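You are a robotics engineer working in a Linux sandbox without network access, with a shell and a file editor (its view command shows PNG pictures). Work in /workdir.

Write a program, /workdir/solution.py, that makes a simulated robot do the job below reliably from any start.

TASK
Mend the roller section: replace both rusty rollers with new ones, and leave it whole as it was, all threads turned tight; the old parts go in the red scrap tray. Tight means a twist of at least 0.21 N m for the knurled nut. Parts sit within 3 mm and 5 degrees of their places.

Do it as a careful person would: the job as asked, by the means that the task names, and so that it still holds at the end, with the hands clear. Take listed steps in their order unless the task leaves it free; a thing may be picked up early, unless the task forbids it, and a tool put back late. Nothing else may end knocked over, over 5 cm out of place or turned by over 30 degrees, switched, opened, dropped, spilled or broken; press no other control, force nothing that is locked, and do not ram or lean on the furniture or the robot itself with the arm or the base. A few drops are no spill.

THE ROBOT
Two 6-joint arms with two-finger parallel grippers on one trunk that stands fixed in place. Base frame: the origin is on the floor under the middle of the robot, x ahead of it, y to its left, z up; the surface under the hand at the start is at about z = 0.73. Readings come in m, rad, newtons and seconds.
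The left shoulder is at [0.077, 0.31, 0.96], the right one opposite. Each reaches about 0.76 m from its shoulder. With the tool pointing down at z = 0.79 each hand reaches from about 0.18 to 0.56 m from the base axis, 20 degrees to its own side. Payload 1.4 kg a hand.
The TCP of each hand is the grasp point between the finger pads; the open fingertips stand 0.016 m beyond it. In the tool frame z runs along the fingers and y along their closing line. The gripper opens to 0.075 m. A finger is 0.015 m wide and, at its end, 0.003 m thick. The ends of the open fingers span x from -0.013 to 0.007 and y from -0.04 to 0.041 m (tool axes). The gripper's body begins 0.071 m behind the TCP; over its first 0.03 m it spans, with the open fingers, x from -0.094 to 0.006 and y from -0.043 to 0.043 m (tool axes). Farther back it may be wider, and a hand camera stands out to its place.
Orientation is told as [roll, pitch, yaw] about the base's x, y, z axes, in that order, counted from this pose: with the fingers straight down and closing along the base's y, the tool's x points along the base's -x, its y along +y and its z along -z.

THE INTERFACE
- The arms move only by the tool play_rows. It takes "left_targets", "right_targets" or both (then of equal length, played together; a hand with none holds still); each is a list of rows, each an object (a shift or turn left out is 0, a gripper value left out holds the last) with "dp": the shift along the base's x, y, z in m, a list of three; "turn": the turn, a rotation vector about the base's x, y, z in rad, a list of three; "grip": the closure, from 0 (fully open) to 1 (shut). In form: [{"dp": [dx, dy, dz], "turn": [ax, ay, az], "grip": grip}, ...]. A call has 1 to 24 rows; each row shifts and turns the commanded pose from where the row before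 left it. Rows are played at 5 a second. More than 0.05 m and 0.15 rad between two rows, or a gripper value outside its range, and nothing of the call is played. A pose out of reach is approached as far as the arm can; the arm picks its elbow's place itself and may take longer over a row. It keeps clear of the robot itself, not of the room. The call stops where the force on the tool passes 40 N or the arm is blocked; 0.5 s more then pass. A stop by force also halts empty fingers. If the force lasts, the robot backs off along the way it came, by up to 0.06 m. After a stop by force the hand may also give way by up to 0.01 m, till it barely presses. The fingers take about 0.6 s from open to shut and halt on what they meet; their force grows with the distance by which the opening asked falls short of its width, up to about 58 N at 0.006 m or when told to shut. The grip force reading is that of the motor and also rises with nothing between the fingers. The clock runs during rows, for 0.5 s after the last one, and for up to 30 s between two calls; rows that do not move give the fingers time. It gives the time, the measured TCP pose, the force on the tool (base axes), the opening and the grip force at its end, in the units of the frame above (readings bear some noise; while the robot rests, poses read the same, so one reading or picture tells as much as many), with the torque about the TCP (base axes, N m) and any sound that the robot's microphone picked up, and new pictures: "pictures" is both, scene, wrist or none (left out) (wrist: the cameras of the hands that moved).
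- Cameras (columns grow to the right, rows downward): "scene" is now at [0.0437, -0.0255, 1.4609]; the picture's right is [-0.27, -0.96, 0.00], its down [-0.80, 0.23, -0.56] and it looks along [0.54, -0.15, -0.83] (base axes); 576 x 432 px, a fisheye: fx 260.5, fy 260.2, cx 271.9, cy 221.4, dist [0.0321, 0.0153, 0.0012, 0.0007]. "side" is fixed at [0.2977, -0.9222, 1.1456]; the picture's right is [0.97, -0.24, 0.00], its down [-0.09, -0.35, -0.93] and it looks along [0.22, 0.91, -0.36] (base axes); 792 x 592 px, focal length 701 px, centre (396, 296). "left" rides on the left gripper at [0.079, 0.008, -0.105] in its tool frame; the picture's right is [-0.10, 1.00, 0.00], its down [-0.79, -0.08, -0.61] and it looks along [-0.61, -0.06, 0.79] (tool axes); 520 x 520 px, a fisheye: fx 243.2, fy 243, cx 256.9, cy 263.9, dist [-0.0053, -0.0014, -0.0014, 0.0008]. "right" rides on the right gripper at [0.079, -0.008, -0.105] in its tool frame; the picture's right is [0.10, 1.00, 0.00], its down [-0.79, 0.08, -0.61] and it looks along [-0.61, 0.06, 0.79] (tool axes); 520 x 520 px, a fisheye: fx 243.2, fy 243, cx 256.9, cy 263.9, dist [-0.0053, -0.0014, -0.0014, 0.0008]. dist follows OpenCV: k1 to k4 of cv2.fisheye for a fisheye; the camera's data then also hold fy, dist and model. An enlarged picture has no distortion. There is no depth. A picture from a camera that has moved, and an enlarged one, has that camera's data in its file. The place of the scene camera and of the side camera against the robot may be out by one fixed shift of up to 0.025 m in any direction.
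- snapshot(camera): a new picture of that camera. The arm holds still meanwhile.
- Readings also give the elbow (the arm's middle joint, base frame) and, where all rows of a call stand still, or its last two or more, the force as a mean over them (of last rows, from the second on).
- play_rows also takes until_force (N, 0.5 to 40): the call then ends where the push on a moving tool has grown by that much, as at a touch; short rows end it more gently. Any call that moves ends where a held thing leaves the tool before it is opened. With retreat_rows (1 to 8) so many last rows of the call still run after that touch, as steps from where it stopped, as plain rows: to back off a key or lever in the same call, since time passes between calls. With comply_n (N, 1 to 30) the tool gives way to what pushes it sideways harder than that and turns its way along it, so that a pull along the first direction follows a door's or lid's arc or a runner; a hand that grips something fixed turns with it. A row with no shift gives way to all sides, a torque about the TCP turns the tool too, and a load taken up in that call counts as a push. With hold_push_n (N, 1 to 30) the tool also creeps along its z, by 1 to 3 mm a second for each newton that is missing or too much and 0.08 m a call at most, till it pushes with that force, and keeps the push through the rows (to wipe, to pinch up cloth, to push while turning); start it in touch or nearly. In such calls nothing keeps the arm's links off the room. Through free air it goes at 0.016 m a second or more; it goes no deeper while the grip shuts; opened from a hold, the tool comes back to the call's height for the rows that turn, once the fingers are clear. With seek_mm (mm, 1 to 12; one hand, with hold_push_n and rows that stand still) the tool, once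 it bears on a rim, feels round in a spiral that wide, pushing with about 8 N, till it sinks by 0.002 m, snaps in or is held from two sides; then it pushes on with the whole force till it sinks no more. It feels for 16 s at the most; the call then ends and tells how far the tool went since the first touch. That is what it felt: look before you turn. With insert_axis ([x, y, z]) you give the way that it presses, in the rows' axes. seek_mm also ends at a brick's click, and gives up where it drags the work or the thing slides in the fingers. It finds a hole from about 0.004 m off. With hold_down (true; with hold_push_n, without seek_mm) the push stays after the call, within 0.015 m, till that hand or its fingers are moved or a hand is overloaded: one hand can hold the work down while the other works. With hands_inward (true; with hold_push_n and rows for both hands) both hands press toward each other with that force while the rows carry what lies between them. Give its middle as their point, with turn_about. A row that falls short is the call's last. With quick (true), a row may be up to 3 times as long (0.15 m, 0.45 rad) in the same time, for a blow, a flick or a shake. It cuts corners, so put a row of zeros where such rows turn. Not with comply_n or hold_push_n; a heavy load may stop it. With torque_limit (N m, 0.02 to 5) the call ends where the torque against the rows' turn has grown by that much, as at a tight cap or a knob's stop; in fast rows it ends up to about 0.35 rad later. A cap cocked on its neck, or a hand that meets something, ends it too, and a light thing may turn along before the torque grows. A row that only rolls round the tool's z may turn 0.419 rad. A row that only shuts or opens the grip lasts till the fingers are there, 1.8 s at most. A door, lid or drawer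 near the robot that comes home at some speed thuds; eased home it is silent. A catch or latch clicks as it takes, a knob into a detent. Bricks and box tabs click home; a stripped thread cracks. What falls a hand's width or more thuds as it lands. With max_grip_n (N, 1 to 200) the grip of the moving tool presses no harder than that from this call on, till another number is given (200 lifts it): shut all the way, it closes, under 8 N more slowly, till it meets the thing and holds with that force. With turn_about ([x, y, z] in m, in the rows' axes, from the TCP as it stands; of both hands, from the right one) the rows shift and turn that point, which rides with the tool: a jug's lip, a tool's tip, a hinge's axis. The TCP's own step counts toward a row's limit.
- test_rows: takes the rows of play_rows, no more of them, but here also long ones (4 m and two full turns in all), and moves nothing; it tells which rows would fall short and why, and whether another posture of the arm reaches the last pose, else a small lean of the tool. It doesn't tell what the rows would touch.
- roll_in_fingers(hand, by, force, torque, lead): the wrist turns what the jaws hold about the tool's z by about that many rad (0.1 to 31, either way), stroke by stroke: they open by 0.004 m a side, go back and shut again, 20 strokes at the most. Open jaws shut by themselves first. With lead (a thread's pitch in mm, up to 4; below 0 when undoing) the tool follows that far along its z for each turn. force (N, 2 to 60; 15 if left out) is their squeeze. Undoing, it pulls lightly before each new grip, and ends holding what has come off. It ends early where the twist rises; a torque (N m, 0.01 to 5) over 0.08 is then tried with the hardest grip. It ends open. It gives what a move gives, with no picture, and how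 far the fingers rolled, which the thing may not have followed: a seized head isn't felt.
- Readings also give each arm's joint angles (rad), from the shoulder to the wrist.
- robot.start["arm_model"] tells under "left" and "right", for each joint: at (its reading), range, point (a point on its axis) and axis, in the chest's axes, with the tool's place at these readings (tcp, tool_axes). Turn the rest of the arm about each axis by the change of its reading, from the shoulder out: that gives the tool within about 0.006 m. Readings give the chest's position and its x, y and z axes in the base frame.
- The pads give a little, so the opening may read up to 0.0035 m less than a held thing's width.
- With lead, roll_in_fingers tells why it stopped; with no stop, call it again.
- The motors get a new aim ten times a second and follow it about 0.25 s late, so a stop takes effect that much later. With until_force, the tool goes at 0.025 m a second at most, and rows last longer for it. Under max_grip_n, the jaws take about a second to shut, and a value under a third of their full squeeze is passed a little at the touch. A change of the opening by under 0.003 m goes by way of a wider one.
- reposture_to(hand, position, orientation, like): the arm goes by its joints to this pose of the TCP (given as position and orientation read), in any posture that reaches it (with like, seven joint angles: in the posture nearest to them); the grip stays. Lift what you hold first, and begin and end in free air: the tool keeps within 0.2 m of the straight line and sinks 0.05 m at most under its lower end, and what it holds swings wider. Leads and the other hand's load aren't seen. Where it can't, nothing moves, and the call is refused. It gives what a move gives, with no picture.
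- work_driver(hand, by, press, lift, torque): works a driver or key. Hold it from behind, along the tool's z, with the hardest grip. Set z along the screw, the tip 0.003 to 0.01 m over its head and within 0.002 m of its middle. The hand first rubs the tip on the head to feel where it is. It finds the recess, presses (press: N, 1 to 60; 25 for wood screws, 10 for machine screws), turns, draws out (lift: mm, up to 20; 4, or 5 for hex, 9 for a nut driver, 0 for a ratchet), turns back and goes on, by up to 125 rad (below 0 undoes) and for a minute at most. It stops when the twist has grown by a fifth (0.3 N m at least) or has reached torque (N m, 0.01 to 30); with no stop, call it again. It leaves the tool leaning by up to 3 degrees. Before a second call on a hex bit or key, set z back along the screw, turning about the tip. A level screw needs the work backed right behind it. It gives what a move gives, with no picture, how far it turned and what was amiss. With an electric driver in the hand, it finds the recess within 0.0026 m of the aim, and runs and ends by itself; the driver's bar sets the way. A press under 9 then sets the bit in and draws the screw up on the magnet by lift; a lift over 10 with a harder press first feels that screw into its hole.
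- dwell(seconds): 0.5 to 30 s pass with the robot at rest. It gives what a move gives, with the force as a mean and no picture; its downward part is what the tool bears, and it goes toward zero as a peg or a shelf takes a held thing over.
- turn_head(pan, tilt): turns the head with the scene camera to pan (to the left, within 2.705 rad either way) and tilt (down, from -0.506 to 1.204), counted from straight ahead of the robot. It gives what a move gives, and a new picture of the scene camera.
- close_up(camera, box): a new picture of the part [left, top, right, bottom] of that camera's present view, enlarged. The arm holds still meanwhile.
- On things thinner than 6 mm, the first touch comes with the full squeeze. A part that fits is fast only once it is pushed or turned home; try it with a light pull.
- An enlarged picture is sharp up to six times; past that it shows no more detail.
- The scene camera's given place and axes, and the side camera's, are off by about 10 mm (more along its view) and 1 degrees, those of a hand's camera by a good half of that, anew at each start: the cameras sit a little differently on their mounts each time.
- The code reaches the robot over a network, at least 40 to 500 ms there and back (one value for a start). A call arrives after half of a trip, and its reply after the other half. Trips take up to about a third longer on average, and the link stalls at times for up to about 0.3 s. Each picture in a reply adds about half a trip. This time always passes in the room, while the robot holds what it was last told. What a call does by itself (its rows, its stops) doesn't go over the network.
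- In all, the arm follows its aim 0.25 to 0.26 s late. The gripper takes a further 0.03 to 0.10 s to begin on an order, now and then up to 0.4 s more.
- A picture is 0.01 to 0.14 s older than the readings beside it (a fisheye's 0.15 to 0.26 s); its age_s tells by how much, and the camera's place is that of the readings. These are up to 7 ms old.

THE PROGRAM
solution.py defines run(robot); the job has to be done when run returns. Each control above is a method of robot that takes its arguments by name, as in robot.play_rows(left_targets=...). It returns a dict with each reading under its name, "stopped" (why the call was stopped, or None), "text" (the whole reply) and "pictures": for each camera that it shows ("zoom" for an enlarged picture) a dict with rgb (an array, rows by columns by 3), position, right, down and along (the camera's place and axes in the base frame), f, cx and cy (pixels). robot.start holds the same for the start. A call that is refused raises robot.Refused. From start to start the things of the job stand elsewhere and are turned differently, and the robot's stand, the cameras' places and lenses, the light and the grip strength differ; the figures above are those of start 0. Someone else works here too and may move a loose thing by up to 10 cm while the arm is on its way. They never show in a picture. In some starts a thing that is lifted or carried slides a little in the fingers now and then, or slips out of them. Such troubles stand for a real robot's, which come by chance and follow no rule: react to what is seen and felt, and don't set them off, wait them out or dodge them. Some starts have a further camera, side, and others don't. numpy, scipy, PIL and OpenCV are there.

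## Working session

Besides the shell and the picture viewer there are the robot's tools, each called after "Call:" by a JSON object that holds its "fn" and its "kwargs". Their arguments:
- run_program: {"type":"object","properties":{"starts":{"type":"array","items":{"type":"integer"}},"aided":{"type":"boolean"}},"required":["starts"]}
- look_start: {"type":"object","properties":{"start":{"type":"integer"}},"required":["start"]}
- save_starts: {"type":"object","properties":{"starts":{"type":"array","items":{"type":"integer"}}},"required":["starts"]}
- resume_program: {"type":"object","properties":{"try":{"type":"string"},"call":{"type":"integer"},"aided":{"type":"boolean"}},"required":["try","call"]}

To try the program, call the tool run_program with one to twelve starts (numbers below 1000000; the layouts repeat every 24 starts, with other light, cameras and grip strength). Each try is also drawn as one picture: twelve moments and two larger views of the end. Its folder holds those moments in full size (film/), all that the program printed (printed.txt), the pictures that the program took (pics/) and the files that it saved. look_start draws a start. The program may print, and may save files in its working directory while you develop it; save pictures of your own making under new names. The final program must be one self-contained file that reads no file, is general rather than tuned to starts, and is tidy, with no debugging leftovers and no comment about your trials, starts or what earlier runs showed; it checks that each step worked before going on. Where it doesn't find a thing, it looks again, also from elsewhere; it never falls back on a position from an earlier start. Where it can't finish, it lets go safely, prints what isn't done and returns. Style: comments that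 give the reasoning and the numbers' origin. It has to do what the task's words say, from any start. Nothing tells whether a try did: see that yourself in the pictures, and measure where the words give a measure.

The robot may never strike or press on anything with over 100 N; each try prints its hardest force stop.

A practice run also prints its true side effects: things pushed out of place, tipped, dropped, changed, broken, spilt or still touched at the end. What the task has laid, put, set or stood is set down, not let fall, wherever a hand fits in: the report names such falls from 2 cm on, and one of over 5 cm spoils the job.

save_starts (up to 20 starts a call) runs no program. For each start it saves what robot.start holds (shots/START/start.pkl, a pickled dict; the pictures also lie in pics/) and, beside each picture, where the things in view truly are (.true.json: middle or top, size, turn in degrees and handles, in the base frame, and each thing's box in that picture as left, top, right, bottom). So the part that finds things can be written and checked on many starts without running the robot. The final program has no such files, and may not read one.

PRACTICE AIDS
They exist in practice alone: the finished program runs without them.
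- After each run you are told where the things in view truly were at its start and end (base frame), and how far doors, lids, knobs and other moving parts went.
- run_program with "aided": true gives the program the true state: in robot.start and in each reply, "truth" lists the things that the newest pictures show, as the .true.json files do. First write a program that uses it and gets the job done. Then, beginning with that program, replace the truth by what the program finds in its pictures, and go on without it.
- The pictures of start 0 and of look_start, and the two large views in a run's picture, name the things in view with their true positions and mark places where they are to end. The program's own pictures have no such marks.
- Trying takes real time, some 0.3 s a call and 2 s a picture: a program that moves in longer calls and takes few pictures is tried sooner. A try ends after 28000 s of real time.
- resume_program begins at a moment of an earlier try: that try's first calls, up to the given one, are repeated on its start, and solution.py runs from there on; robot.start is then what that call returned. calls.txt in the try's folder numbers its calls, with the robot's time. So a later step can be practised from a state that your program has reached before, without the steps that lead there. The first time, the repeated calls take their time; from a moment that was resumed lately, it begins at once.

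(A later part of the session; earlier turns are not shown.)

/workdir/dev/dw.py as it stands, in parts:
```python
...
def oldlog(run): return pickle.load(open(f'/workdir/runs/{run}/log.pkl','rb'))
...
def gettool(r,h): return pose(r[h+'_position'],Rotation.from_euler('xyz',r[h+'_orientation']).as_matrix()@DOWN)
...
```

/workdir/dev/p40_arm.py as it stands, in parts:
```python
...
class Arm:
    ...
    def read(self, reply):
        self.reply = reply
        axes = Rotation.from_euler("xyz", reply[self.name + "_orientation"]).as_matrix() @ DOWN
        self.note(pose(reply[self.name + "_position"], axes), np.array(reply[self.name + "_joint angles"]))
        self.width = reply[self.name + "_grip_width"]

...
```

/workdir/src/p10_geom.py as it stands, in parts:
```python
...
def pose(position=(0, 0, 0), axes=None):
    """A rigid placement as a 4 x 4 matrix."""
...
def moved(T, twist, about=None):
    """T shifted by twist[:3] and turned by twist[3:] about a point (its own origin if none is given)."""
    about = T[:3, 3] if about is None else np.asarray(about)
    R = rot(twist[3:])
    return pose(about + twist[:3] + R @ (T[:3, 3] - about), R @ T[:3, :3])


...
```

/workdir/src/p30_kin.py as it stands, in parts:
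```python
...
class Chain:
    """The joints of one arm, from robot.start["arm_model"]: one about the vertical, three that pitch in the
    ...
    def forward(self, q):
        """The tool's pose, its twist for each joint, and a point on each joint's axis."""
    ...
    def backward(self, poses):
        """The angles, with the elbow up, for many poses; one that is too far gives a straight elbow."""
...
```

View /workdir/tmp/g1.png

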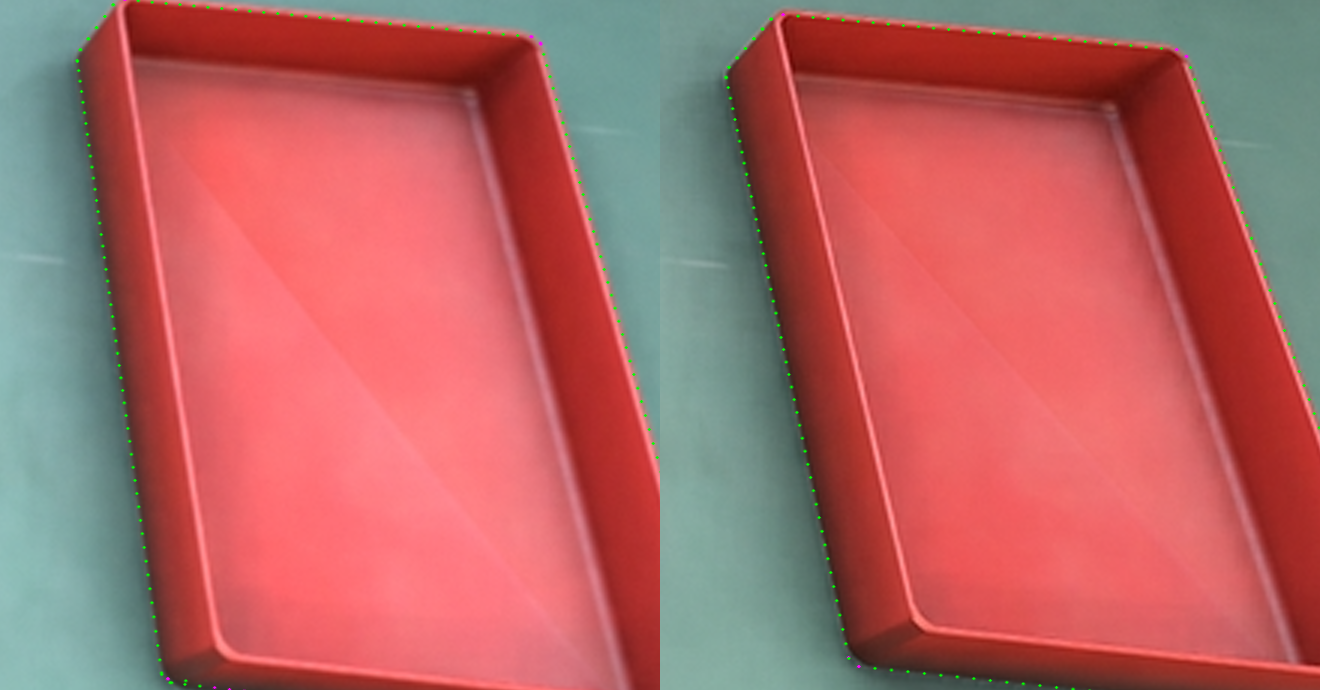

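```bash
cd /workdir; cat > tmp/b.py <<'E'
exec(open('dev/dw.py').read())
for run in ('008_start1','008_start17'):
    D=oldlog(run); s=D['start']; c=Chain(s['arm_model']['right'],pose(s['chest position'],np.transpose(s['chest axes'])))
    T=gettool(s,'right'); A=[];B=[];N=[]
    for e in D['log']:
        if e['name']=='play_rows' and 'right_targets' in e['args']:
            for r in e['args']['right_targets']: T=moved(T,np.r_[r['dp'],r['turn']])
            r=e['r']; aim,q=c.backward(np.array([T,gettool(r,'right')]))
            J=c.forward(q)[1]; tau=J.T@np.r_[r['right_contact_force'],r['right_torque']]
            A.append(aim-q);B.append(tau);N.append(e['n'])
    A=np.array(A);B=np.array(B)
    for j in range(6):
        k,b=np.polyfit(A[:,j],-B[:,j],1); print(run,j+1,'k %.1f b %.2f resid %.3f'%(k,b,np.std(-B[:,j]-k*A[:,j]-b)),'lag range',np.percentile(A[:,j]*1e3,[0,10,90,100]))
    for n,a,b in zip(N,A,B):
        if n in(10,11,12,13,14,15,16,17,18,19,20,55,56,57,58,86,88,92,93) and run=='008_start1': print(n,a*1e3,-b)
E
python3 tmp/b.py
```

```text
008_start1 1 k 9.8 b 0.01 resid 0.175 lag range [-9.23 -6.81 14.47 17.77]
008_start1 2 k 12.9 b 0.16 resid 0.670 lag range [-47.79 -25.2   16.79  26.2 ]
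008_start1 3 k 61.1 b -0.02 resid 0.501 lag range [-28.5  -14.56  17.21  23.1 ]
008_start1 4 k -8.3 b 0.18 resid 0.487 lag range [-33.41 -21.03   9.95  47.94]
008_start1 5 k 3.0 b -0.01 resid 0.123 lag range [-19.55 -14.57  17.86  34.32]
008_start1 6 k 6.6 b 0.01 resid 0.079 lag range [-21.36 -14.07   9.33  17.94]
10 [ -8.41  17.41   5.64  -6.9  -17.02 -15.97] [-0.09  0.38  0.58  0.19  0.09 -0.13]
11 [ -4.85  17.21   9.98 -12.04 -12.83 -12.5 ] [-0.11  0.31 -0.08 -0.35  0.07 -0.01]
12 [ -7.59  15.46  13.7  -14.84 -16.27  -9.92] [-0.08  0.42  0.6   0.14  0.12 -0.11]
13 [  9.59  14.51  12.45 -13.47  -1.12  11.91] [ 0.17  0.24  0.   -0.19 -0.07  0.05]
15 [  9.88  15.54 -15.33  16.15  -0.59 -16.3 ] [ 0.2  -0.39 -1.11 -0.74 -0.2   0.04]
16 [  8.8   16.85 -16.49   4.61  -3.25 -21.36] [ 0.2  -0.5  -0.83 -0.7  -0.07 -0.04]
17 [  8.69  14.93 -14.01  14.53  -2.62 -19.27] [ 0.3  -0.26 -0.75 -0.5  -0.22  0.01]
18 [  7.9   16.35 -15.09   3.69  -3.18 -15.06] [ 0.23 -0.38 -0.92 -0.57  0.02  0.06]
19 [  8.42  16.74 -15.9   16.81  -2.04 -18.31] [ 0.25 -0.38 -0.87 -0.57 -0.21 -0.  ]
20 [  3.77 -20.1   13.19 -18.2    5.83   4.34] [ 0.3   0.17  0.83  0.48 -0.19  0.11]
55 [  9.06  -2.58  17.04 -19.45  30.91  13.12] [-0.35  0.47  0.9   0.31  0.23  0.11]
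56 [  1.69 -18.9   11.44 -14.57  12.28  -8.09] [ 0.04  0.22  0.97  0.65  0.06 -0.14]
58 [  8.7  -20.97  19.89 -24.53  14.46   2.55] [-0.3   0.49  1.09  0.5   0.08  0.06]
86 [ 16.12 -32.52 -13.15  15.01  -9.65   8.99] [ 0.22 -1.31 -0.75  0.31  0.01  0.07]
88 [ 14.57 -31.73 -14.3   13.32  18.04   9.28] [ 0.18 -0.95 -0.77  0.11  0.04  0.03]
92 [ 14.59 -28.82 -11.62   5.69   2.14   9.37] [ 0.07 -1.14 -1.01  0.1   0.1   0.04]
93 [ 17.77 -24.58  13.8   -9.08   4.26  10.5 ] [ 0.1  -0.2   0.33  0.57 -0.11  0.13]
008_start17 1 k 12.9 b -0.01 resid 0.182 lag range [-15.09  -9.64   9.32  10.25]
008_start17 2 k 12.3 b 0.23 resid 0.713 lag range [-54.9  -34.01  15.55  22.34]
008_start17 3 k 59.1 b -0.18 resid 0.458 lag range [-26.39 -16.03  21.57  26.18]
008_start17 4 k -21.2 b 0.17 resid 0.485 lag range [-21.44 -16.81  14.11  40.01]
008_start17 5 k -3.1 b 0.01 resid 0.118 lag range [-15.76  -9.92   4.41  13.14]
008_start17 6 k 7.5 b 0.01 resid 0.082 lag range [-21.57 -13.79  11.6   14.63]
```

```bash
cd /workdir; ls -la src dev; cat src/p10_geom.py
```

```text
dev:
total 100
drwxr-xr-x  2 agent agent  4096 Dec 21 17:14 .
drwxr-xr-x 10 agent agent  4096 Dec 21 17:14 ..
-rw-r--r--  1 agent agent  2243 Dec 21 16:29 base0.py
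-rw-r--r--  1 agent agent  1945 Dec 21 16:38 dv.py
-rw-r--r--  1 agent agent  2841 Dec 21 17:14 dw.py
-rw-r--r--  1 agent agent   793 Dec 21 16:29 e1.py
-rw-r--r--  1 agent agent  1110 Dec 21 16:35 e2.py
-rw-r--r--  1 agent agent  1246 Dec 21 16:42 e3.py
-rw-r--r--  1 agent agent  4532 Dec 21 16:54 e4.py
-rw-r--r--  1 agent agent  1082 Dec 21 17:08 e5.py
-rw-r--r--  1 agent agent  2689 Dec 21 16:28 kin0.py
-rwxr-xr-x  1 agent agent   145 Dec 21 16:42 mk.sh
-rw-r--r--  1 agent agent  7559 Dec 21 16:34 p10_geom.py
-rw-r--r--  1 agent agent  1483 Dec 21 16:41 p15_parts.py
-rw-r--r--  1 agent agent  8708 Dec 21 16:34 p20_fit.py
-rw-r--r--  1 agent agent  2121 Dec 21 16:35 p30_kin.py
-rw-r--r--  1 agent agent 11724 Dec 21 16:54 p40_arm.py
-rw-r--r--  1 agent agent  2657 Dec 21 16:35 x_base.py
-rw-r--r--  1 agent agent  1352 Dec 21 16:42 x_log.py

src:
total 52
drwxr-xr-x  2 agent agent 4096 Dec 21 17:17 .
drwxr-xr-x 10 agent agent 4096 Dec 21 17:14 ..
-rw-r--r--  1 agent agent 9226 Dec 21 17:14 p10_geom.py
-rw-r--r--  1 agent agent 4054 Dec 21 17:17 p15_parts.py
-rw-r--r--  1 agent agent 9010 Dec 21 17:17 p20_fit.py
-rw-r--r--  1 agent agent 9015 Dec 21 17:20 p25_find.py
-rw-r--r--  1 agent agent 3546 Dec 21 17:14 p30_kin.py
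import cv2
import numpy as np
from scipy.spatial import ConvexHull
from scipy.spatial.transform import Rotation

X, Y, Z = np.eye(3)


def rot(vector):
    return Rotation.from_rotvec(vector).as_matrix()


def rotvec(matrix):
    return Rotation.from_matrix(matrix).as_rotvec()


def pose(position=(0, 0, 0), axes=None):
    """A rigid placement as a 4 x 4 matrix."""
    T = np.eye(4)
    T[:3, 3] = position
    if axes is not None:
        T[:3, :3] = axes
    return T


def turned(vector):
    return pose(axes=rot(vector))


def inv(T):
    return pose(-T[:3, :3].T @ T[:3, 3], T[:3, :3].T)


def apply(T, points):
    return np.asarray(points) @ T[:3, :3].T + T[:3, 3]


def unit(v):
    return v / np.maximum(np.linalg.norm(v, axis=-1, keepdims=True), 1e-12)


def moved(T, twist, about=None):
    """T shifted by twist[:3] and turned by twist[3:] about a point (its own origin if none is given)."""
    about = T[:3, 3] if about is None else np.asarray(about)
    R = rot(twist[3:])
    return pose(about + twist[:3] + R @ (T[:3, 3] - about), R @ T[:3, :3])


def between(A, B):
    """The twist that takes A to B."""
    return np.r_[B[:3, 3] - A[:3, 3], rotvec(B[:3, :3] @ A[:3, :3].T)]


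def wrap(angle, period=2 * np.pi):
    return (angle + period / 2) % period - period / 2


def heading(v):
    return np.arctan2(v[1], v[0])


class View:
    """A picture with its lens. T places the camera in the base frame."""

    def __init__(self, picture):
        self.rgb = np.asarray(picture["rgb"], np.float32)
        axes = np.column_stack([picture[k] for k in ("right", "down", "along")])
        self.T = pose(picture["position"], Rotation.from_matrix(axes).as_matrix())
        self.f = np.array([picture["f"], picture.get("fy", picture["f"])], float)
        self.c = np.array([picture["cx"], picture["cy"]], float)
        self.dist = np.asarray(picture["dist"], float) if picture.get("model") == "fisheye" else None

    def bend(self, angle):
        a2 = angle * angle
        k = self.dist
        return angle * (1 + a2 * (k[0] + a2 * (k[1] + a2 * (k[2] + a2 * k[3]))))

    def project(self, points):
        p = (np.asarray(points) - self.T[:3, 3]) @ self.T[:3, :3]
        if self.dist is None:
            return p[..., :2] / np.maximum(p[..., 2:], 1e-6) * self.f + self.c
        r = np.maximum(np.hypot(p[..., 0], p[..., 1]), 1e-9)
        return p[..., :2] * (self.bend(np.arctan2(r, p[..., 2])) / r)[..., None] * self.f + self.c

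    def rays(self, pixels):
        m = (np.asarray(pixels, float) - self.c) / self.f
        if self.dist is None:
            return unit(np.concatenate([m, np.ones_like(m[..., :1])], -1)) @ self.T[:3, :3].T
        r = np.maximum(np.linalg.norm(m, axis=-1, keepdims=True), 1e-9)
        angle = r.copy()
        for _ in range(6):
            angle *= r / self.bend(angle)
        return np.concatenate([m / r * np.sin(angle), np.cos(angle)], -1) @ self.T[:3, :3].T

    def on_level(self, pixels, z):
        d = self.rays(pixels)
        return self.T[:3, 3] + d * ((z - self.T[2, 3]) / d[..., 2:])

    def shows(self, pixels, margin=3):
        h, w = self.rgb.shape[:2]
        u, v = pixels[..., 0], pixels[..., 1]
        inside = (u > margin) & (u < w - 1 - margin) & (v > margin) & (v < h - 1 - margin)
        if self.dist is not None:
            # The picture's round border lies about half its width from the centre.
            inside &= np.linalg.norm(pixels - self.c, axis=-1) < 0.505 * w - margin
        return inside

    def sample(self, pixels, image=None):
        """Colours at an n x m x 2 array of places."""
        return cv2.remap(self.rgb if image is None else image, pixels.astype(np.float32), None, cv2.INTER_LINEAR,
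                         borderMode=cv2.BORDER_REPLICATE)


class Block:
    """A convex solid, given by its corners."""

    def __init__(self, corners, stuff, traced=True):
        self.corners = np.asarray(corners, float)
        self.stuff, self.traced = stuff, traced
        planes = ConvexHull(self.corners).equations
        self.planes = planes[np.unique(planes.round(5), axis=0, return_index=True)[1]]
        on = np.abs(self.corners @ self.planes[:, :3].T + self.planes[:, 3]) < 1e-6
        self.edges = [(i, j, on[i] & on[j]) for i in range(len(on)) for j in range(i) if (on[i] & on[j]).sum() > 1]

    def hit(self, eye, rays):
        height = self.planes[:, :3] @ eye + self.planes[:, 3]
        slope = rays @ self.planes[:, :3].T
        t = -height / np.where(np.abs(slope) < 1e-12, 1e-12, slope)
        enter = np.where(slope < 0, t, -np.inf).max(1)
        leave = np.where(slope < 0, np.inf, t).min(1)
        return np.where((enter < leave) & (enter > 0), enter, np.inf)

    def distance(self, points):
        """Never more than the true distance, and below zero inside."""
        return (points @ self.planes[:, :3].T + self.planes[:, 3]).max(1)

    def outline(self, eye, pitch):
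        """Pieces of the edges that face the eye, as (points, tangents), one point for each `pitch` radians."""
        facing = self.planes[:, :3] @ eye + self.planes[:, 3] > 0
        return [stretch(self.corners[i], self.corners[j], eye, pitch) for i, j, faces in self.edges
                if (faces & facing).any()]


class Drum:
    """A round solid from a to b."""

    def __init__(self, a, b, radius, stuff, traced=True):
        self.a, self.b, self.radius = np.asarray(a, float), np.asarray(b, float), radius
        self.stuff, self.traced = stuff, traced
        self.length = np.linalg.norm(self.b - self.a)
        self.axis = (self.b - self.a) / self.length
        self.corners = np.array([end + side * radius * np.sqrt(1 - self.axis ** 2)
                                 for end in (self.a, self.b) for side in (-1, 1)])

    def distance(self, points):
        along = (points - self.a) @ self.axis
        across = np.linalg.norm(points - self.a - along[:, None] * self.axis, axis=1) - self.radius
        beyond = np.abs(along - self.length / 2) - self.length / 2
        return np.where((across > 0) & (beyond > 0), np.hypot(across, beyond), np.maximum(across, beyond))

    def hit(self, eye, rays):
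        e = eye - self.a
        e_along, r_along = e @ self.axis, rays @ self.axis
        e_across, r_across = e - e_along * self.axis, rays - r_along[:, None] * self.axis
        a = np.maximum((r_across ** 2).sum(1), 1e-12)
        b = r_across @ e_across
        square = b * b - a * (e_across @ e_across - self.radius ** 2)
        root = np.sqrt(np.maximum(square, 0))
        r_along = np.where(np.abs(r_along) < 1e-12, 1e-12, r_along)
        t0, t1 = -e_along / r_along, (self.length - e_along) / r_along
        enter = np.maximum((-b - root) / a, np.minimum(t0, t1))
        leave = np.minimum((-b + root) / a, np.maximum(t0, t1))
        return np.where((square > 0) & (enter < leave) & (enter > 0), enter, np.inf)

    def outline(self, eye, pitch):
        e = eye - self.a
        across = e - (e @ self.axis) * self.axis
        e1 = unit(across + 1e-9)
        e2 = np.cross(self.axis, e1)
        pieces = []
        for end in (self.a, self.b):
            count = int(np.clip(2 * np.pi * self.radius / np.linalg.norm(eye - end) / pitch, 12, 160))
            angle = (np.arange(count)[:, None] + 0.5) * 2 * np.pi / count
            pieces.append((end + self.radius * (np.cos(angle) * e1 + np.sin(angle) * e2),
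                           np.cos(angle) * e2 - np.sin(angle) * e1))
        cos = self.radius / max(np.linalg.norm(across), 1e-9)
        if cos < 1 and self.length > 0.001:
            for side in (-1, 1):
                out = self.radius * (cos * e1 + side * np.sqrt(1 - cos * cos) * e2)
                pieces.append(stretch(self.a + out, self.b + out, eye, pitch))
        return pieces


def stretch(a, b, eye, pitch):
    angle = np.arccos(np.clip(unit(a - eye) @ unit(b - eye), -1, 1))
    count = max(1, int(angle / pitch))
    share = (np.arange(count)[:, None] + 0.5) / count
    return a + share * (b - a), np.tile(unit(b - a), (count, 1))


def box(xs, ys, zs, stuff, traced=True):
    return Block([(x, y, z) for x in xs for y in ys for z in zs], stuff, traced)


class Body:
    """Solids that move as one; T places them in the base frame."""

    def __init__(self, solids, T):
        self.solids, self.T = solids, T
        corners = np.vstack([solid.corners for solid in solids])
        self.low, self.high = corners.min(0), corners.max(0)

    def at(self, T):
        return Body(self.solids, T)


def clearance(poses, balls, bodies, horizon=0.03):
    """For each pose, the least gap between the balls (x, y, z, radius) that it carries and the bodies."""
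    points = (np.einsum("nij,bj->nbi", poses[:, :3, :3], balls[:, :3]) + poses[:, None, :3, 3]).reshape(-1, 3)
    radii = np.tile(balls[:, 3], len(poses))
    gaps = np.full(len(points), horizon)
    for body in bodies:
        local = apply(inv(body.T), points)
        near = np.flatnonzero(np.maximum(body.low - local, local - body.high).max(1) < radii + horizon)
        for solid in body.solids if len(near) else ():
            gaps[near] = np.minimum(gaps[near], solid.distance(local[near]) - radii[near])
    return gaps.reshape(len(poses), len(balls)).min(1)
```

```bash
cd /workdir; cat src/p20_fit.py; cat src/p15_parts.py
```

```text
# Typical colours of what the cameras see. Only their hue tells one edge from another, since light and exposure
# vary; "dark" things are told by brightness, and bare steel mirrors anything, so it only has to differ.
TABLE, YELLOW, RUST, BLUE, STEEL, DARK, RED, HOLE, HAND, MIRROR = range(10)
COLOURS = np.array([(105, 150, 135), (230, 215, 80), (150, 85, 60), (40, 80, 170), (150, 152, 152), (40, 42, 48),
                    (200, 45, 45), (60, 50, 20), (35, 35, 33), (115, 140, 130)], float)


def edge_colour(a, b):
    """The direction in colour space of a step from stuff a to stuff b; zero where any step will do."""
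    step = COLOURS[b] - COLOURS[a]
    dark = {a, b} & {DARK, HOLE, HAND}
    if dark and not {a, b} & {BLUE, RUST}:
        return unit(step)
    if {a, b} <= {TABLE, STEEL, MIRROR}:
        return np.zeros(3)
    return unit(step - step.mean())


EDGE_COLOURS = np.array([[edge_colour(a, b) for b in range(10)] for a in range(10)])


def cast(eye, rays, bodies):
    """For each ray: the distance to the first solid, its stuff, and the index of its body (-1 for the table)."""
    depth = np.full(len(rays), np.inf)
    stuff = np.full(len(rays), TABLE)
    owner = np.full(len(rays), -1)
    for index, body in enumerate(bodies):
        local_eye, local_rays = apply(inv(body.T), eye), rays @ body.T[:3, :3]
        ends = (np.array([body.low - 1e-4, body.high + 1e-4])[:, None] - local_eye) / (local_rays + 1e-12)
        near = np.flatnonzero(ends.min(0).max(1) < ends.max(0).min(1))
        for solid in body.solids if len(near) else ():
            t = solid.hit(local_eye, local_rays[near])
            first = t < depth[near]
            depth[near[first]], stuff[near[first]], owner[near[first]] = t[first], solid.stuff, index
    return depth, stuff, owner


class Outline:
    """Points on those edges of the `traced` bodies that a view should show, and how they move in the picture
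    when the bodies move by a twist about the point `about`."""

    def __init__(self, view, traced, others, about, spacing=3.5):
        eye = view.T[:3, 3]
        points, tangents = [], []
        for body in traced:
            local_eye = apply(inv(body.T), eye)
            for solid in body.solids:
                if solid.traced:
                    for p, t in solid.outline(local_eye, spacing / view.f[0]):
                        points.append(apply(body.T, p))
                        tangents.append(t @ body.T[:3, :3].T)
        points, tangents = np.vstack(points), np.vstack(tangents)
        keep = view.shows(view.project(points), 5) & ((points - eye) @ view.T[:3, 2] > 0.01)
        points, tangents = points[keep], tangents[keep]
        pixels = view.project(points)
        along = unit(view.project(points + 1e-5 * tangents) - pixels)
        normals = np.column_stack([-along[:, 1], along[:, 0]])
        n = len(points)
        rays = np.vstack([unit(points - eye), view.rays(pixels - 1.5 * normals), view.rays(pixels + 1.5 * normals)])
        depth, stuff, owner = cast(eye, rays, list(traced) + list(others))
        reach = np.linalg.norm(points - eye, axis=1)
        before, after = stuff[n:2 * n], stuff[2 * n:]
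        keep = depth[:n] > reach - 0.0006
        for side in (slice(n, 2 * n), slice(2 * n, None)):
            keep &= (owner[side] < len(traced)) | (depth[side] > reach - 0.002)
        # Within one stuff only a step in depth on bright steel gives an edge that can be counted on.
        gap = np.abs(np.minimum(depth[n:2 * n], 9) - np.minimum(depth[2 * n:], 9))
        keep &= (before != after) | ((before == STEEL) & (gap > 0.008))
        keep &= ~(np.isin(before, (DARK, HAND)) & np.isin(after, (DARK, HAND)))
        self.points, self.pixels, self.normals = points[keep], pixels[keep], normals[keep]
        self.stuffs = np.column_stack([before, after])[keep]
        self.colours = EDGE_COLOURS[before[keep], after[keep]]
        self.free = ~self.colours.any(1)
        steps = [np.broadcast_to(a, self.points.shape) for a in (X, Y, Z)]
        steps += [np.cross(a, self.points - about) for a in (X, Y, Z)]
        self.flow = np.stack([(view.project(self.points + 1e-5 * s) - self.pixels) / 1e-5 for s in steps], -1)

    def __len__(self):
        return len(self.points)

    def strength(self, gradient):
        """How much a colour gradient (n x m x 3) looks like the edge expected at each point."""
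        size = np.linalg.norm(gradient, axis=-1)
        agree = np.einsum("nmc,nc->nm", gradient, self.colours)
        return np.where(self.free[:, None], 0.5 * size, np.maximum(agree, 0)), size


def search(view, outline, root, rng):
    """The best of many twists drawn from a prior (`root` is a square root of its covariance). The picture is
    blurred at first and sharpened as the draws close in on the best ones."""
    pick = np.linspace(0, len(outline) - 1, min(len(outline), 260)).astype(int)
    pixels, normals, flow = outline.pixels[pick], outline.normals[pick], outline.flow[pick] @ root
    colours, free = outline.colours[pick], outline.free[pick]
    spread = np.sqrt((flow ** 2).sum((1, 2)).mean())
    draws = rng.normal(size=(1500, root.shape[1]))
    draws[0] = 0
    blur = np.clip(spread / 4, 1.0, 6.0)
    width = 1.0
    for _ in range(5):
        image = cv2.GaussianBlur(view.rgb, (0, 0), blur)
        places = pixels[:, None] + np.einsum("nik,hk->nhi", flow, draws)
        offset = (blur + 0.5) * normals[:, None]
        step = view.sample(places + offset, image) - view.sample(places - offset, image)
        value = np.where(free[:, None], 0.3 * np.linalg.norm(step, axis=-1), np.einsum("nhc,nc->nh", step, colours))
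        score = np.tanh(value / 35).mean(0) - 0.004 * (draws ** 2).sum(1)
        best = draws[np.argsort(-score)[:20]]
        width *= 0.5
        draws = np.vstack([best, best[rng.integers(0, 20, 500)] + width * rng.normal(size=(500, root.shape[1]))])
        blur = max(1.0, 0.65 * blur)
    return root @ best[0]


def match(view, outline, reach):
    """Offsets along the normals to the nearest good edges, and weights (zero where there is none)."""
    offsets = np.arange(-reach - 1.5, reach + 1.6, 0.5)
    along = np.column_stack([outline.normals[:, 1], -outline.normals[:, 0]])
    line = outline.pixels[:, None] + offsets[None, :, None] * outline.normals[:, None]
    profile = sum(view.sample(line + side * along[:, None]) for side in (-1, 0, 1)) / 3
    strength, size = outline.strength((profile[:, 4:] - profile[:, :-4]) / 2)
    offsets = offsets[2:-2]
    peak = (size[:, 1:-1] >= size[:, :-2]) & (size[:, 1:-1] > size[:, 2:])
    merit = peak * np.tanh(strength[:, 1:-1] / 12) * np.exp(-0.5 * (offsets[1:-1] / (0.7 * reach)) ** 2)
    k = merit.argmax(1) + 1
    rows = np.arange(len(k))
    low, mid, high = size[rows, k - 1], size[rows, k], size[rows, k + 1]
    found = offsets[k] + 0.25 * (low - high) / np.minimum(low - 2 * mid + high, -1e-6)
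    weight = np.tanh(strength[rows, k] / 12) * (merit.max(1) > 0.12)
    return np.where(weight > 0, found, 0), weight


def fit(view, traced, others, about, root, wide=True):
    """Moves the `traced` bodies as one until their edges lie on those of the picture. Returns the motion, the
    share of the expected edges that were found there, and the information that the picture gave on the twist.
    The bodies themselves are left as they were."""
    about = np.asarray(about, float)
    twist = np.zeros(6)

    def outline_at(twist):
        motion = moved(np.eye(4), twist, about)
        return Outline(view, [b.at(motion @ b.T) for b in traced], others, about + twist[:3])

    lost = np.eye(4), 0.0, np.zeros((6, 6))
    if wide:
        outline = outline_at(twist)
        if len(outline) < 12:
            return lost
        twist = search(view, outline, root, np.random.default_rng(0))
    state = np.linalg.lstsq(root, twist, rcond=None)[0]
    for reach in (5, 3, 2.5, 2):
        outline = outline_at(twist)
        if len(outline) < 12:
            return lost
        found, weight = match(view, outline, reach)
        slopes = np.einsum("ni,nik->nk", outline.normals, outline.flow)
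        A = slopes @ root
        step = np.zeros(len(state))
        for scale in (reach / 2, reach / 3, reach / 4, reach / 5):
            # Neighbouring points err alike, so each counts as if it were good to 1.5 pixels only.
            w = weight / (1 + ((found - A @ step) / scale) ** 2) ** 2 / 1.5 ** 2
            step = np.linalg.solve((A.T * w) @ A + np.eye(len(state)), (A.T * w) @ found - state)
        state = state + step
        twist = root @ state
    near = np.abs(found - A @ step) < 1.0
    share = ((weight > 0.25) & near).mean()
    return moved(np.eye(4), twist, about), share, (slopes.T * w) @ slopes


def spread(shift, turn, T=np.eye(4)):
    """The root of a prior with these standard deviations along and about the axes of T (m, degrees)."""
    sizes = np.r_[np.broadcast_to(shift, 3), np.radians(np.broadcast_to(turn, 3))]
    return np.kron(np.eye(2), T[:3, :3]) * sizes


# Sizes in m, measured in enlarged pictures of the hand cameras. The section's own axes are u along the rollers
# and away from the robot, v along the bars and z up from the table. A bar or roller lies along its own x.
TABLE_Z = 0.73
RAIL_U = 0.093
RAIL_TOP = 0.05
SLOT_V = (-0.105, -0.035, 0.035, 0.105)
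AXLE_Z = 0.044
PIN_V = 0.145
PIN_TOP = 0.06
STUD_TOP = 0.08
BAR_HEIGHT = 0.018
KNOB_Z = 0.014


def frame_solids():
    """The rails' tops shine, while their upright faces mirror the table and show no edge against it."""
    solids = [box((-0.085, 0.085), (side * 0.1215, side * 0.16), (0, 0.004), STEEL) for side in (-1, 1)]
    cuts = [-0.16] + [v + side * 0.007 for v in SLOT_V for side in (-1, 1)] + [0.16]
    for u in (-RAIL_U, RAIL_U):
        us = u - 0.008, u + 0.008
        solids.append(box(us, (-0.16, 0.16), (0, RAIL_TOP - 0.0003), MIRROR, False))
        solids += [box(us, vs, (RAIL_TOP - 0.0003, RAIL_TOP), STEEL) for vs in zip(cuts[::2], cuts[1::2])]
        solids.append(Drum((u, 0, RAIL_TOP), (u, 0, STUD_TOP), 0.004, MIRROR, False))
        solids += [Drum((u, v, RAIL_TOP), (u, v, PIN_TOP), 0.003, MIRROR, False) for v in (-PIN_V, PIN_V)]
    return solids


def bar_solids():
    top = BAR_HEIGHT / 2
    return [box((-0.16, 0.16), (-0.008, 0.008), (-top, top), YELLOW)] + [
        Drum((x, 0, top - 0.001), (x, 0, top + 0.0001), 0.0033, HOLE) for x in (-PIN_V, PIN_V)]


def nut_solids():
    """The nut's origin is the middle of its knob; a brass collar lies under that."""
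    return [Drum(-0.007 * Z, 0.007 * Z, 0.015, DARK), Drum(-KNOB_Z * Z, -0.007 * Z, 0.0075, MIRROR, False)]


def roller_solids(rusty):
    return [Drum(-0.079 * X, 0.079 * X, 0.02, RUST if rusty else STEEL),
            Drum(-0.0825 * X, 0.0825 * X, 0.0195, DARK if rusty else BLUE), Drum(-0.1 * X, 0.1 * X, 0.004, STEEL)]


def tray_solids():
    walls = [box((side * 0.119, side * 0.125), (-0.08, 0.08), (0, 0.045), RED) for side in (-1, 1)]
    walls += [box((-0.125, 0.125), (side * 0.074, side * 0.08), (0, 0.045), RED) for side in (-1, 1)]
    return walls + [box((-0.125, 0.125), (-0.08, 0.08), (0, 0.003), RED, False)]


def cradle_solids():
    return [box((-0.07, 0.07), (-0.075, 0.075), (0, 0.02), DARK)]


def leaflet_solids():
    """An A3 sheet on a stand that leans back by 27 degrees; its origin is the middle of its front edge."""
    return [Block([(x, y, z) for x, z in ((0, 0), (0.135, 0.265), (0.19, 0)) for y in (-0.21, 0.21)], MIRROR, False)]


# A finger is a wedge with these cross sections in the tool frame: z, its two bounds in x, and its thickness.
FINGER = np.array([(0.016, -0.008, 0.0047, 0.0031), (-0.0135, -0.0293, 0.0063, 0.0071),
                   (-0.05, -0.0525, 0.0073, 0.0211)])
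FULL_OPENING = 0.075
ROOM = Body([box((-1, 2), (-2, 2), (TABLE_Z - 0.1, TABLE_Z), TABLE, False),
             box((-0.1, 0.16), (-0.45, 0.45), (0.8, 0.895), DARK, False)], np.eye(4))


def hand_solids(width):
    solids = [box((-0.096, 0.008), (-0.045 - width / 4, 0.045 + width / 4), (-0.2, -0.0502), HAND, False)]
    for side in (-1, 1):
        for pair in zip(FINGER, FINGER[1:]):
            solids.append(Block([(x, side * (width / 2 + y), z) for z, x0, x1, thick in pair
                                 for x in (x0, x1) for y in (0.0004, thick)], HAND))
    return solids


def hand_balls(width):
    """Balls that fill the fingers, the gripper's body, the wrist and the camera on its stalk."""
    balls = []
    for z in (0.0145, 0.009, 0.002, -0.006, -0.015, -0.026, -0.038, -0.05):
        x0, x1, thick = (np.interp(-z, -FINGER[:, 0], FINGER[:, k]) for k in (1, 2, 3))
        r = thick / 2
        balls += [(x, side * (width / 2 + r), z, r) for side in (-1, 1) for x in np.linspace(x0 + r, x1 - r, 3)]
    balls += [(x, y, -0.086, 0.017) for x in np.linspace(-0.079, -0.009, 3) for y in np.linspace(-0.036, 0.036, 3)]
    balls += [(-0.044, 0, z, 0.045) for z in (-0.12, -0.17, -0.23)]
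    balls += [(0.083, 0, -0.111, 0.021), (0.055, 0, -0.118, 0.012), (0.025, 0, -0.122, 0.012)]
    return np.array(balls)
```

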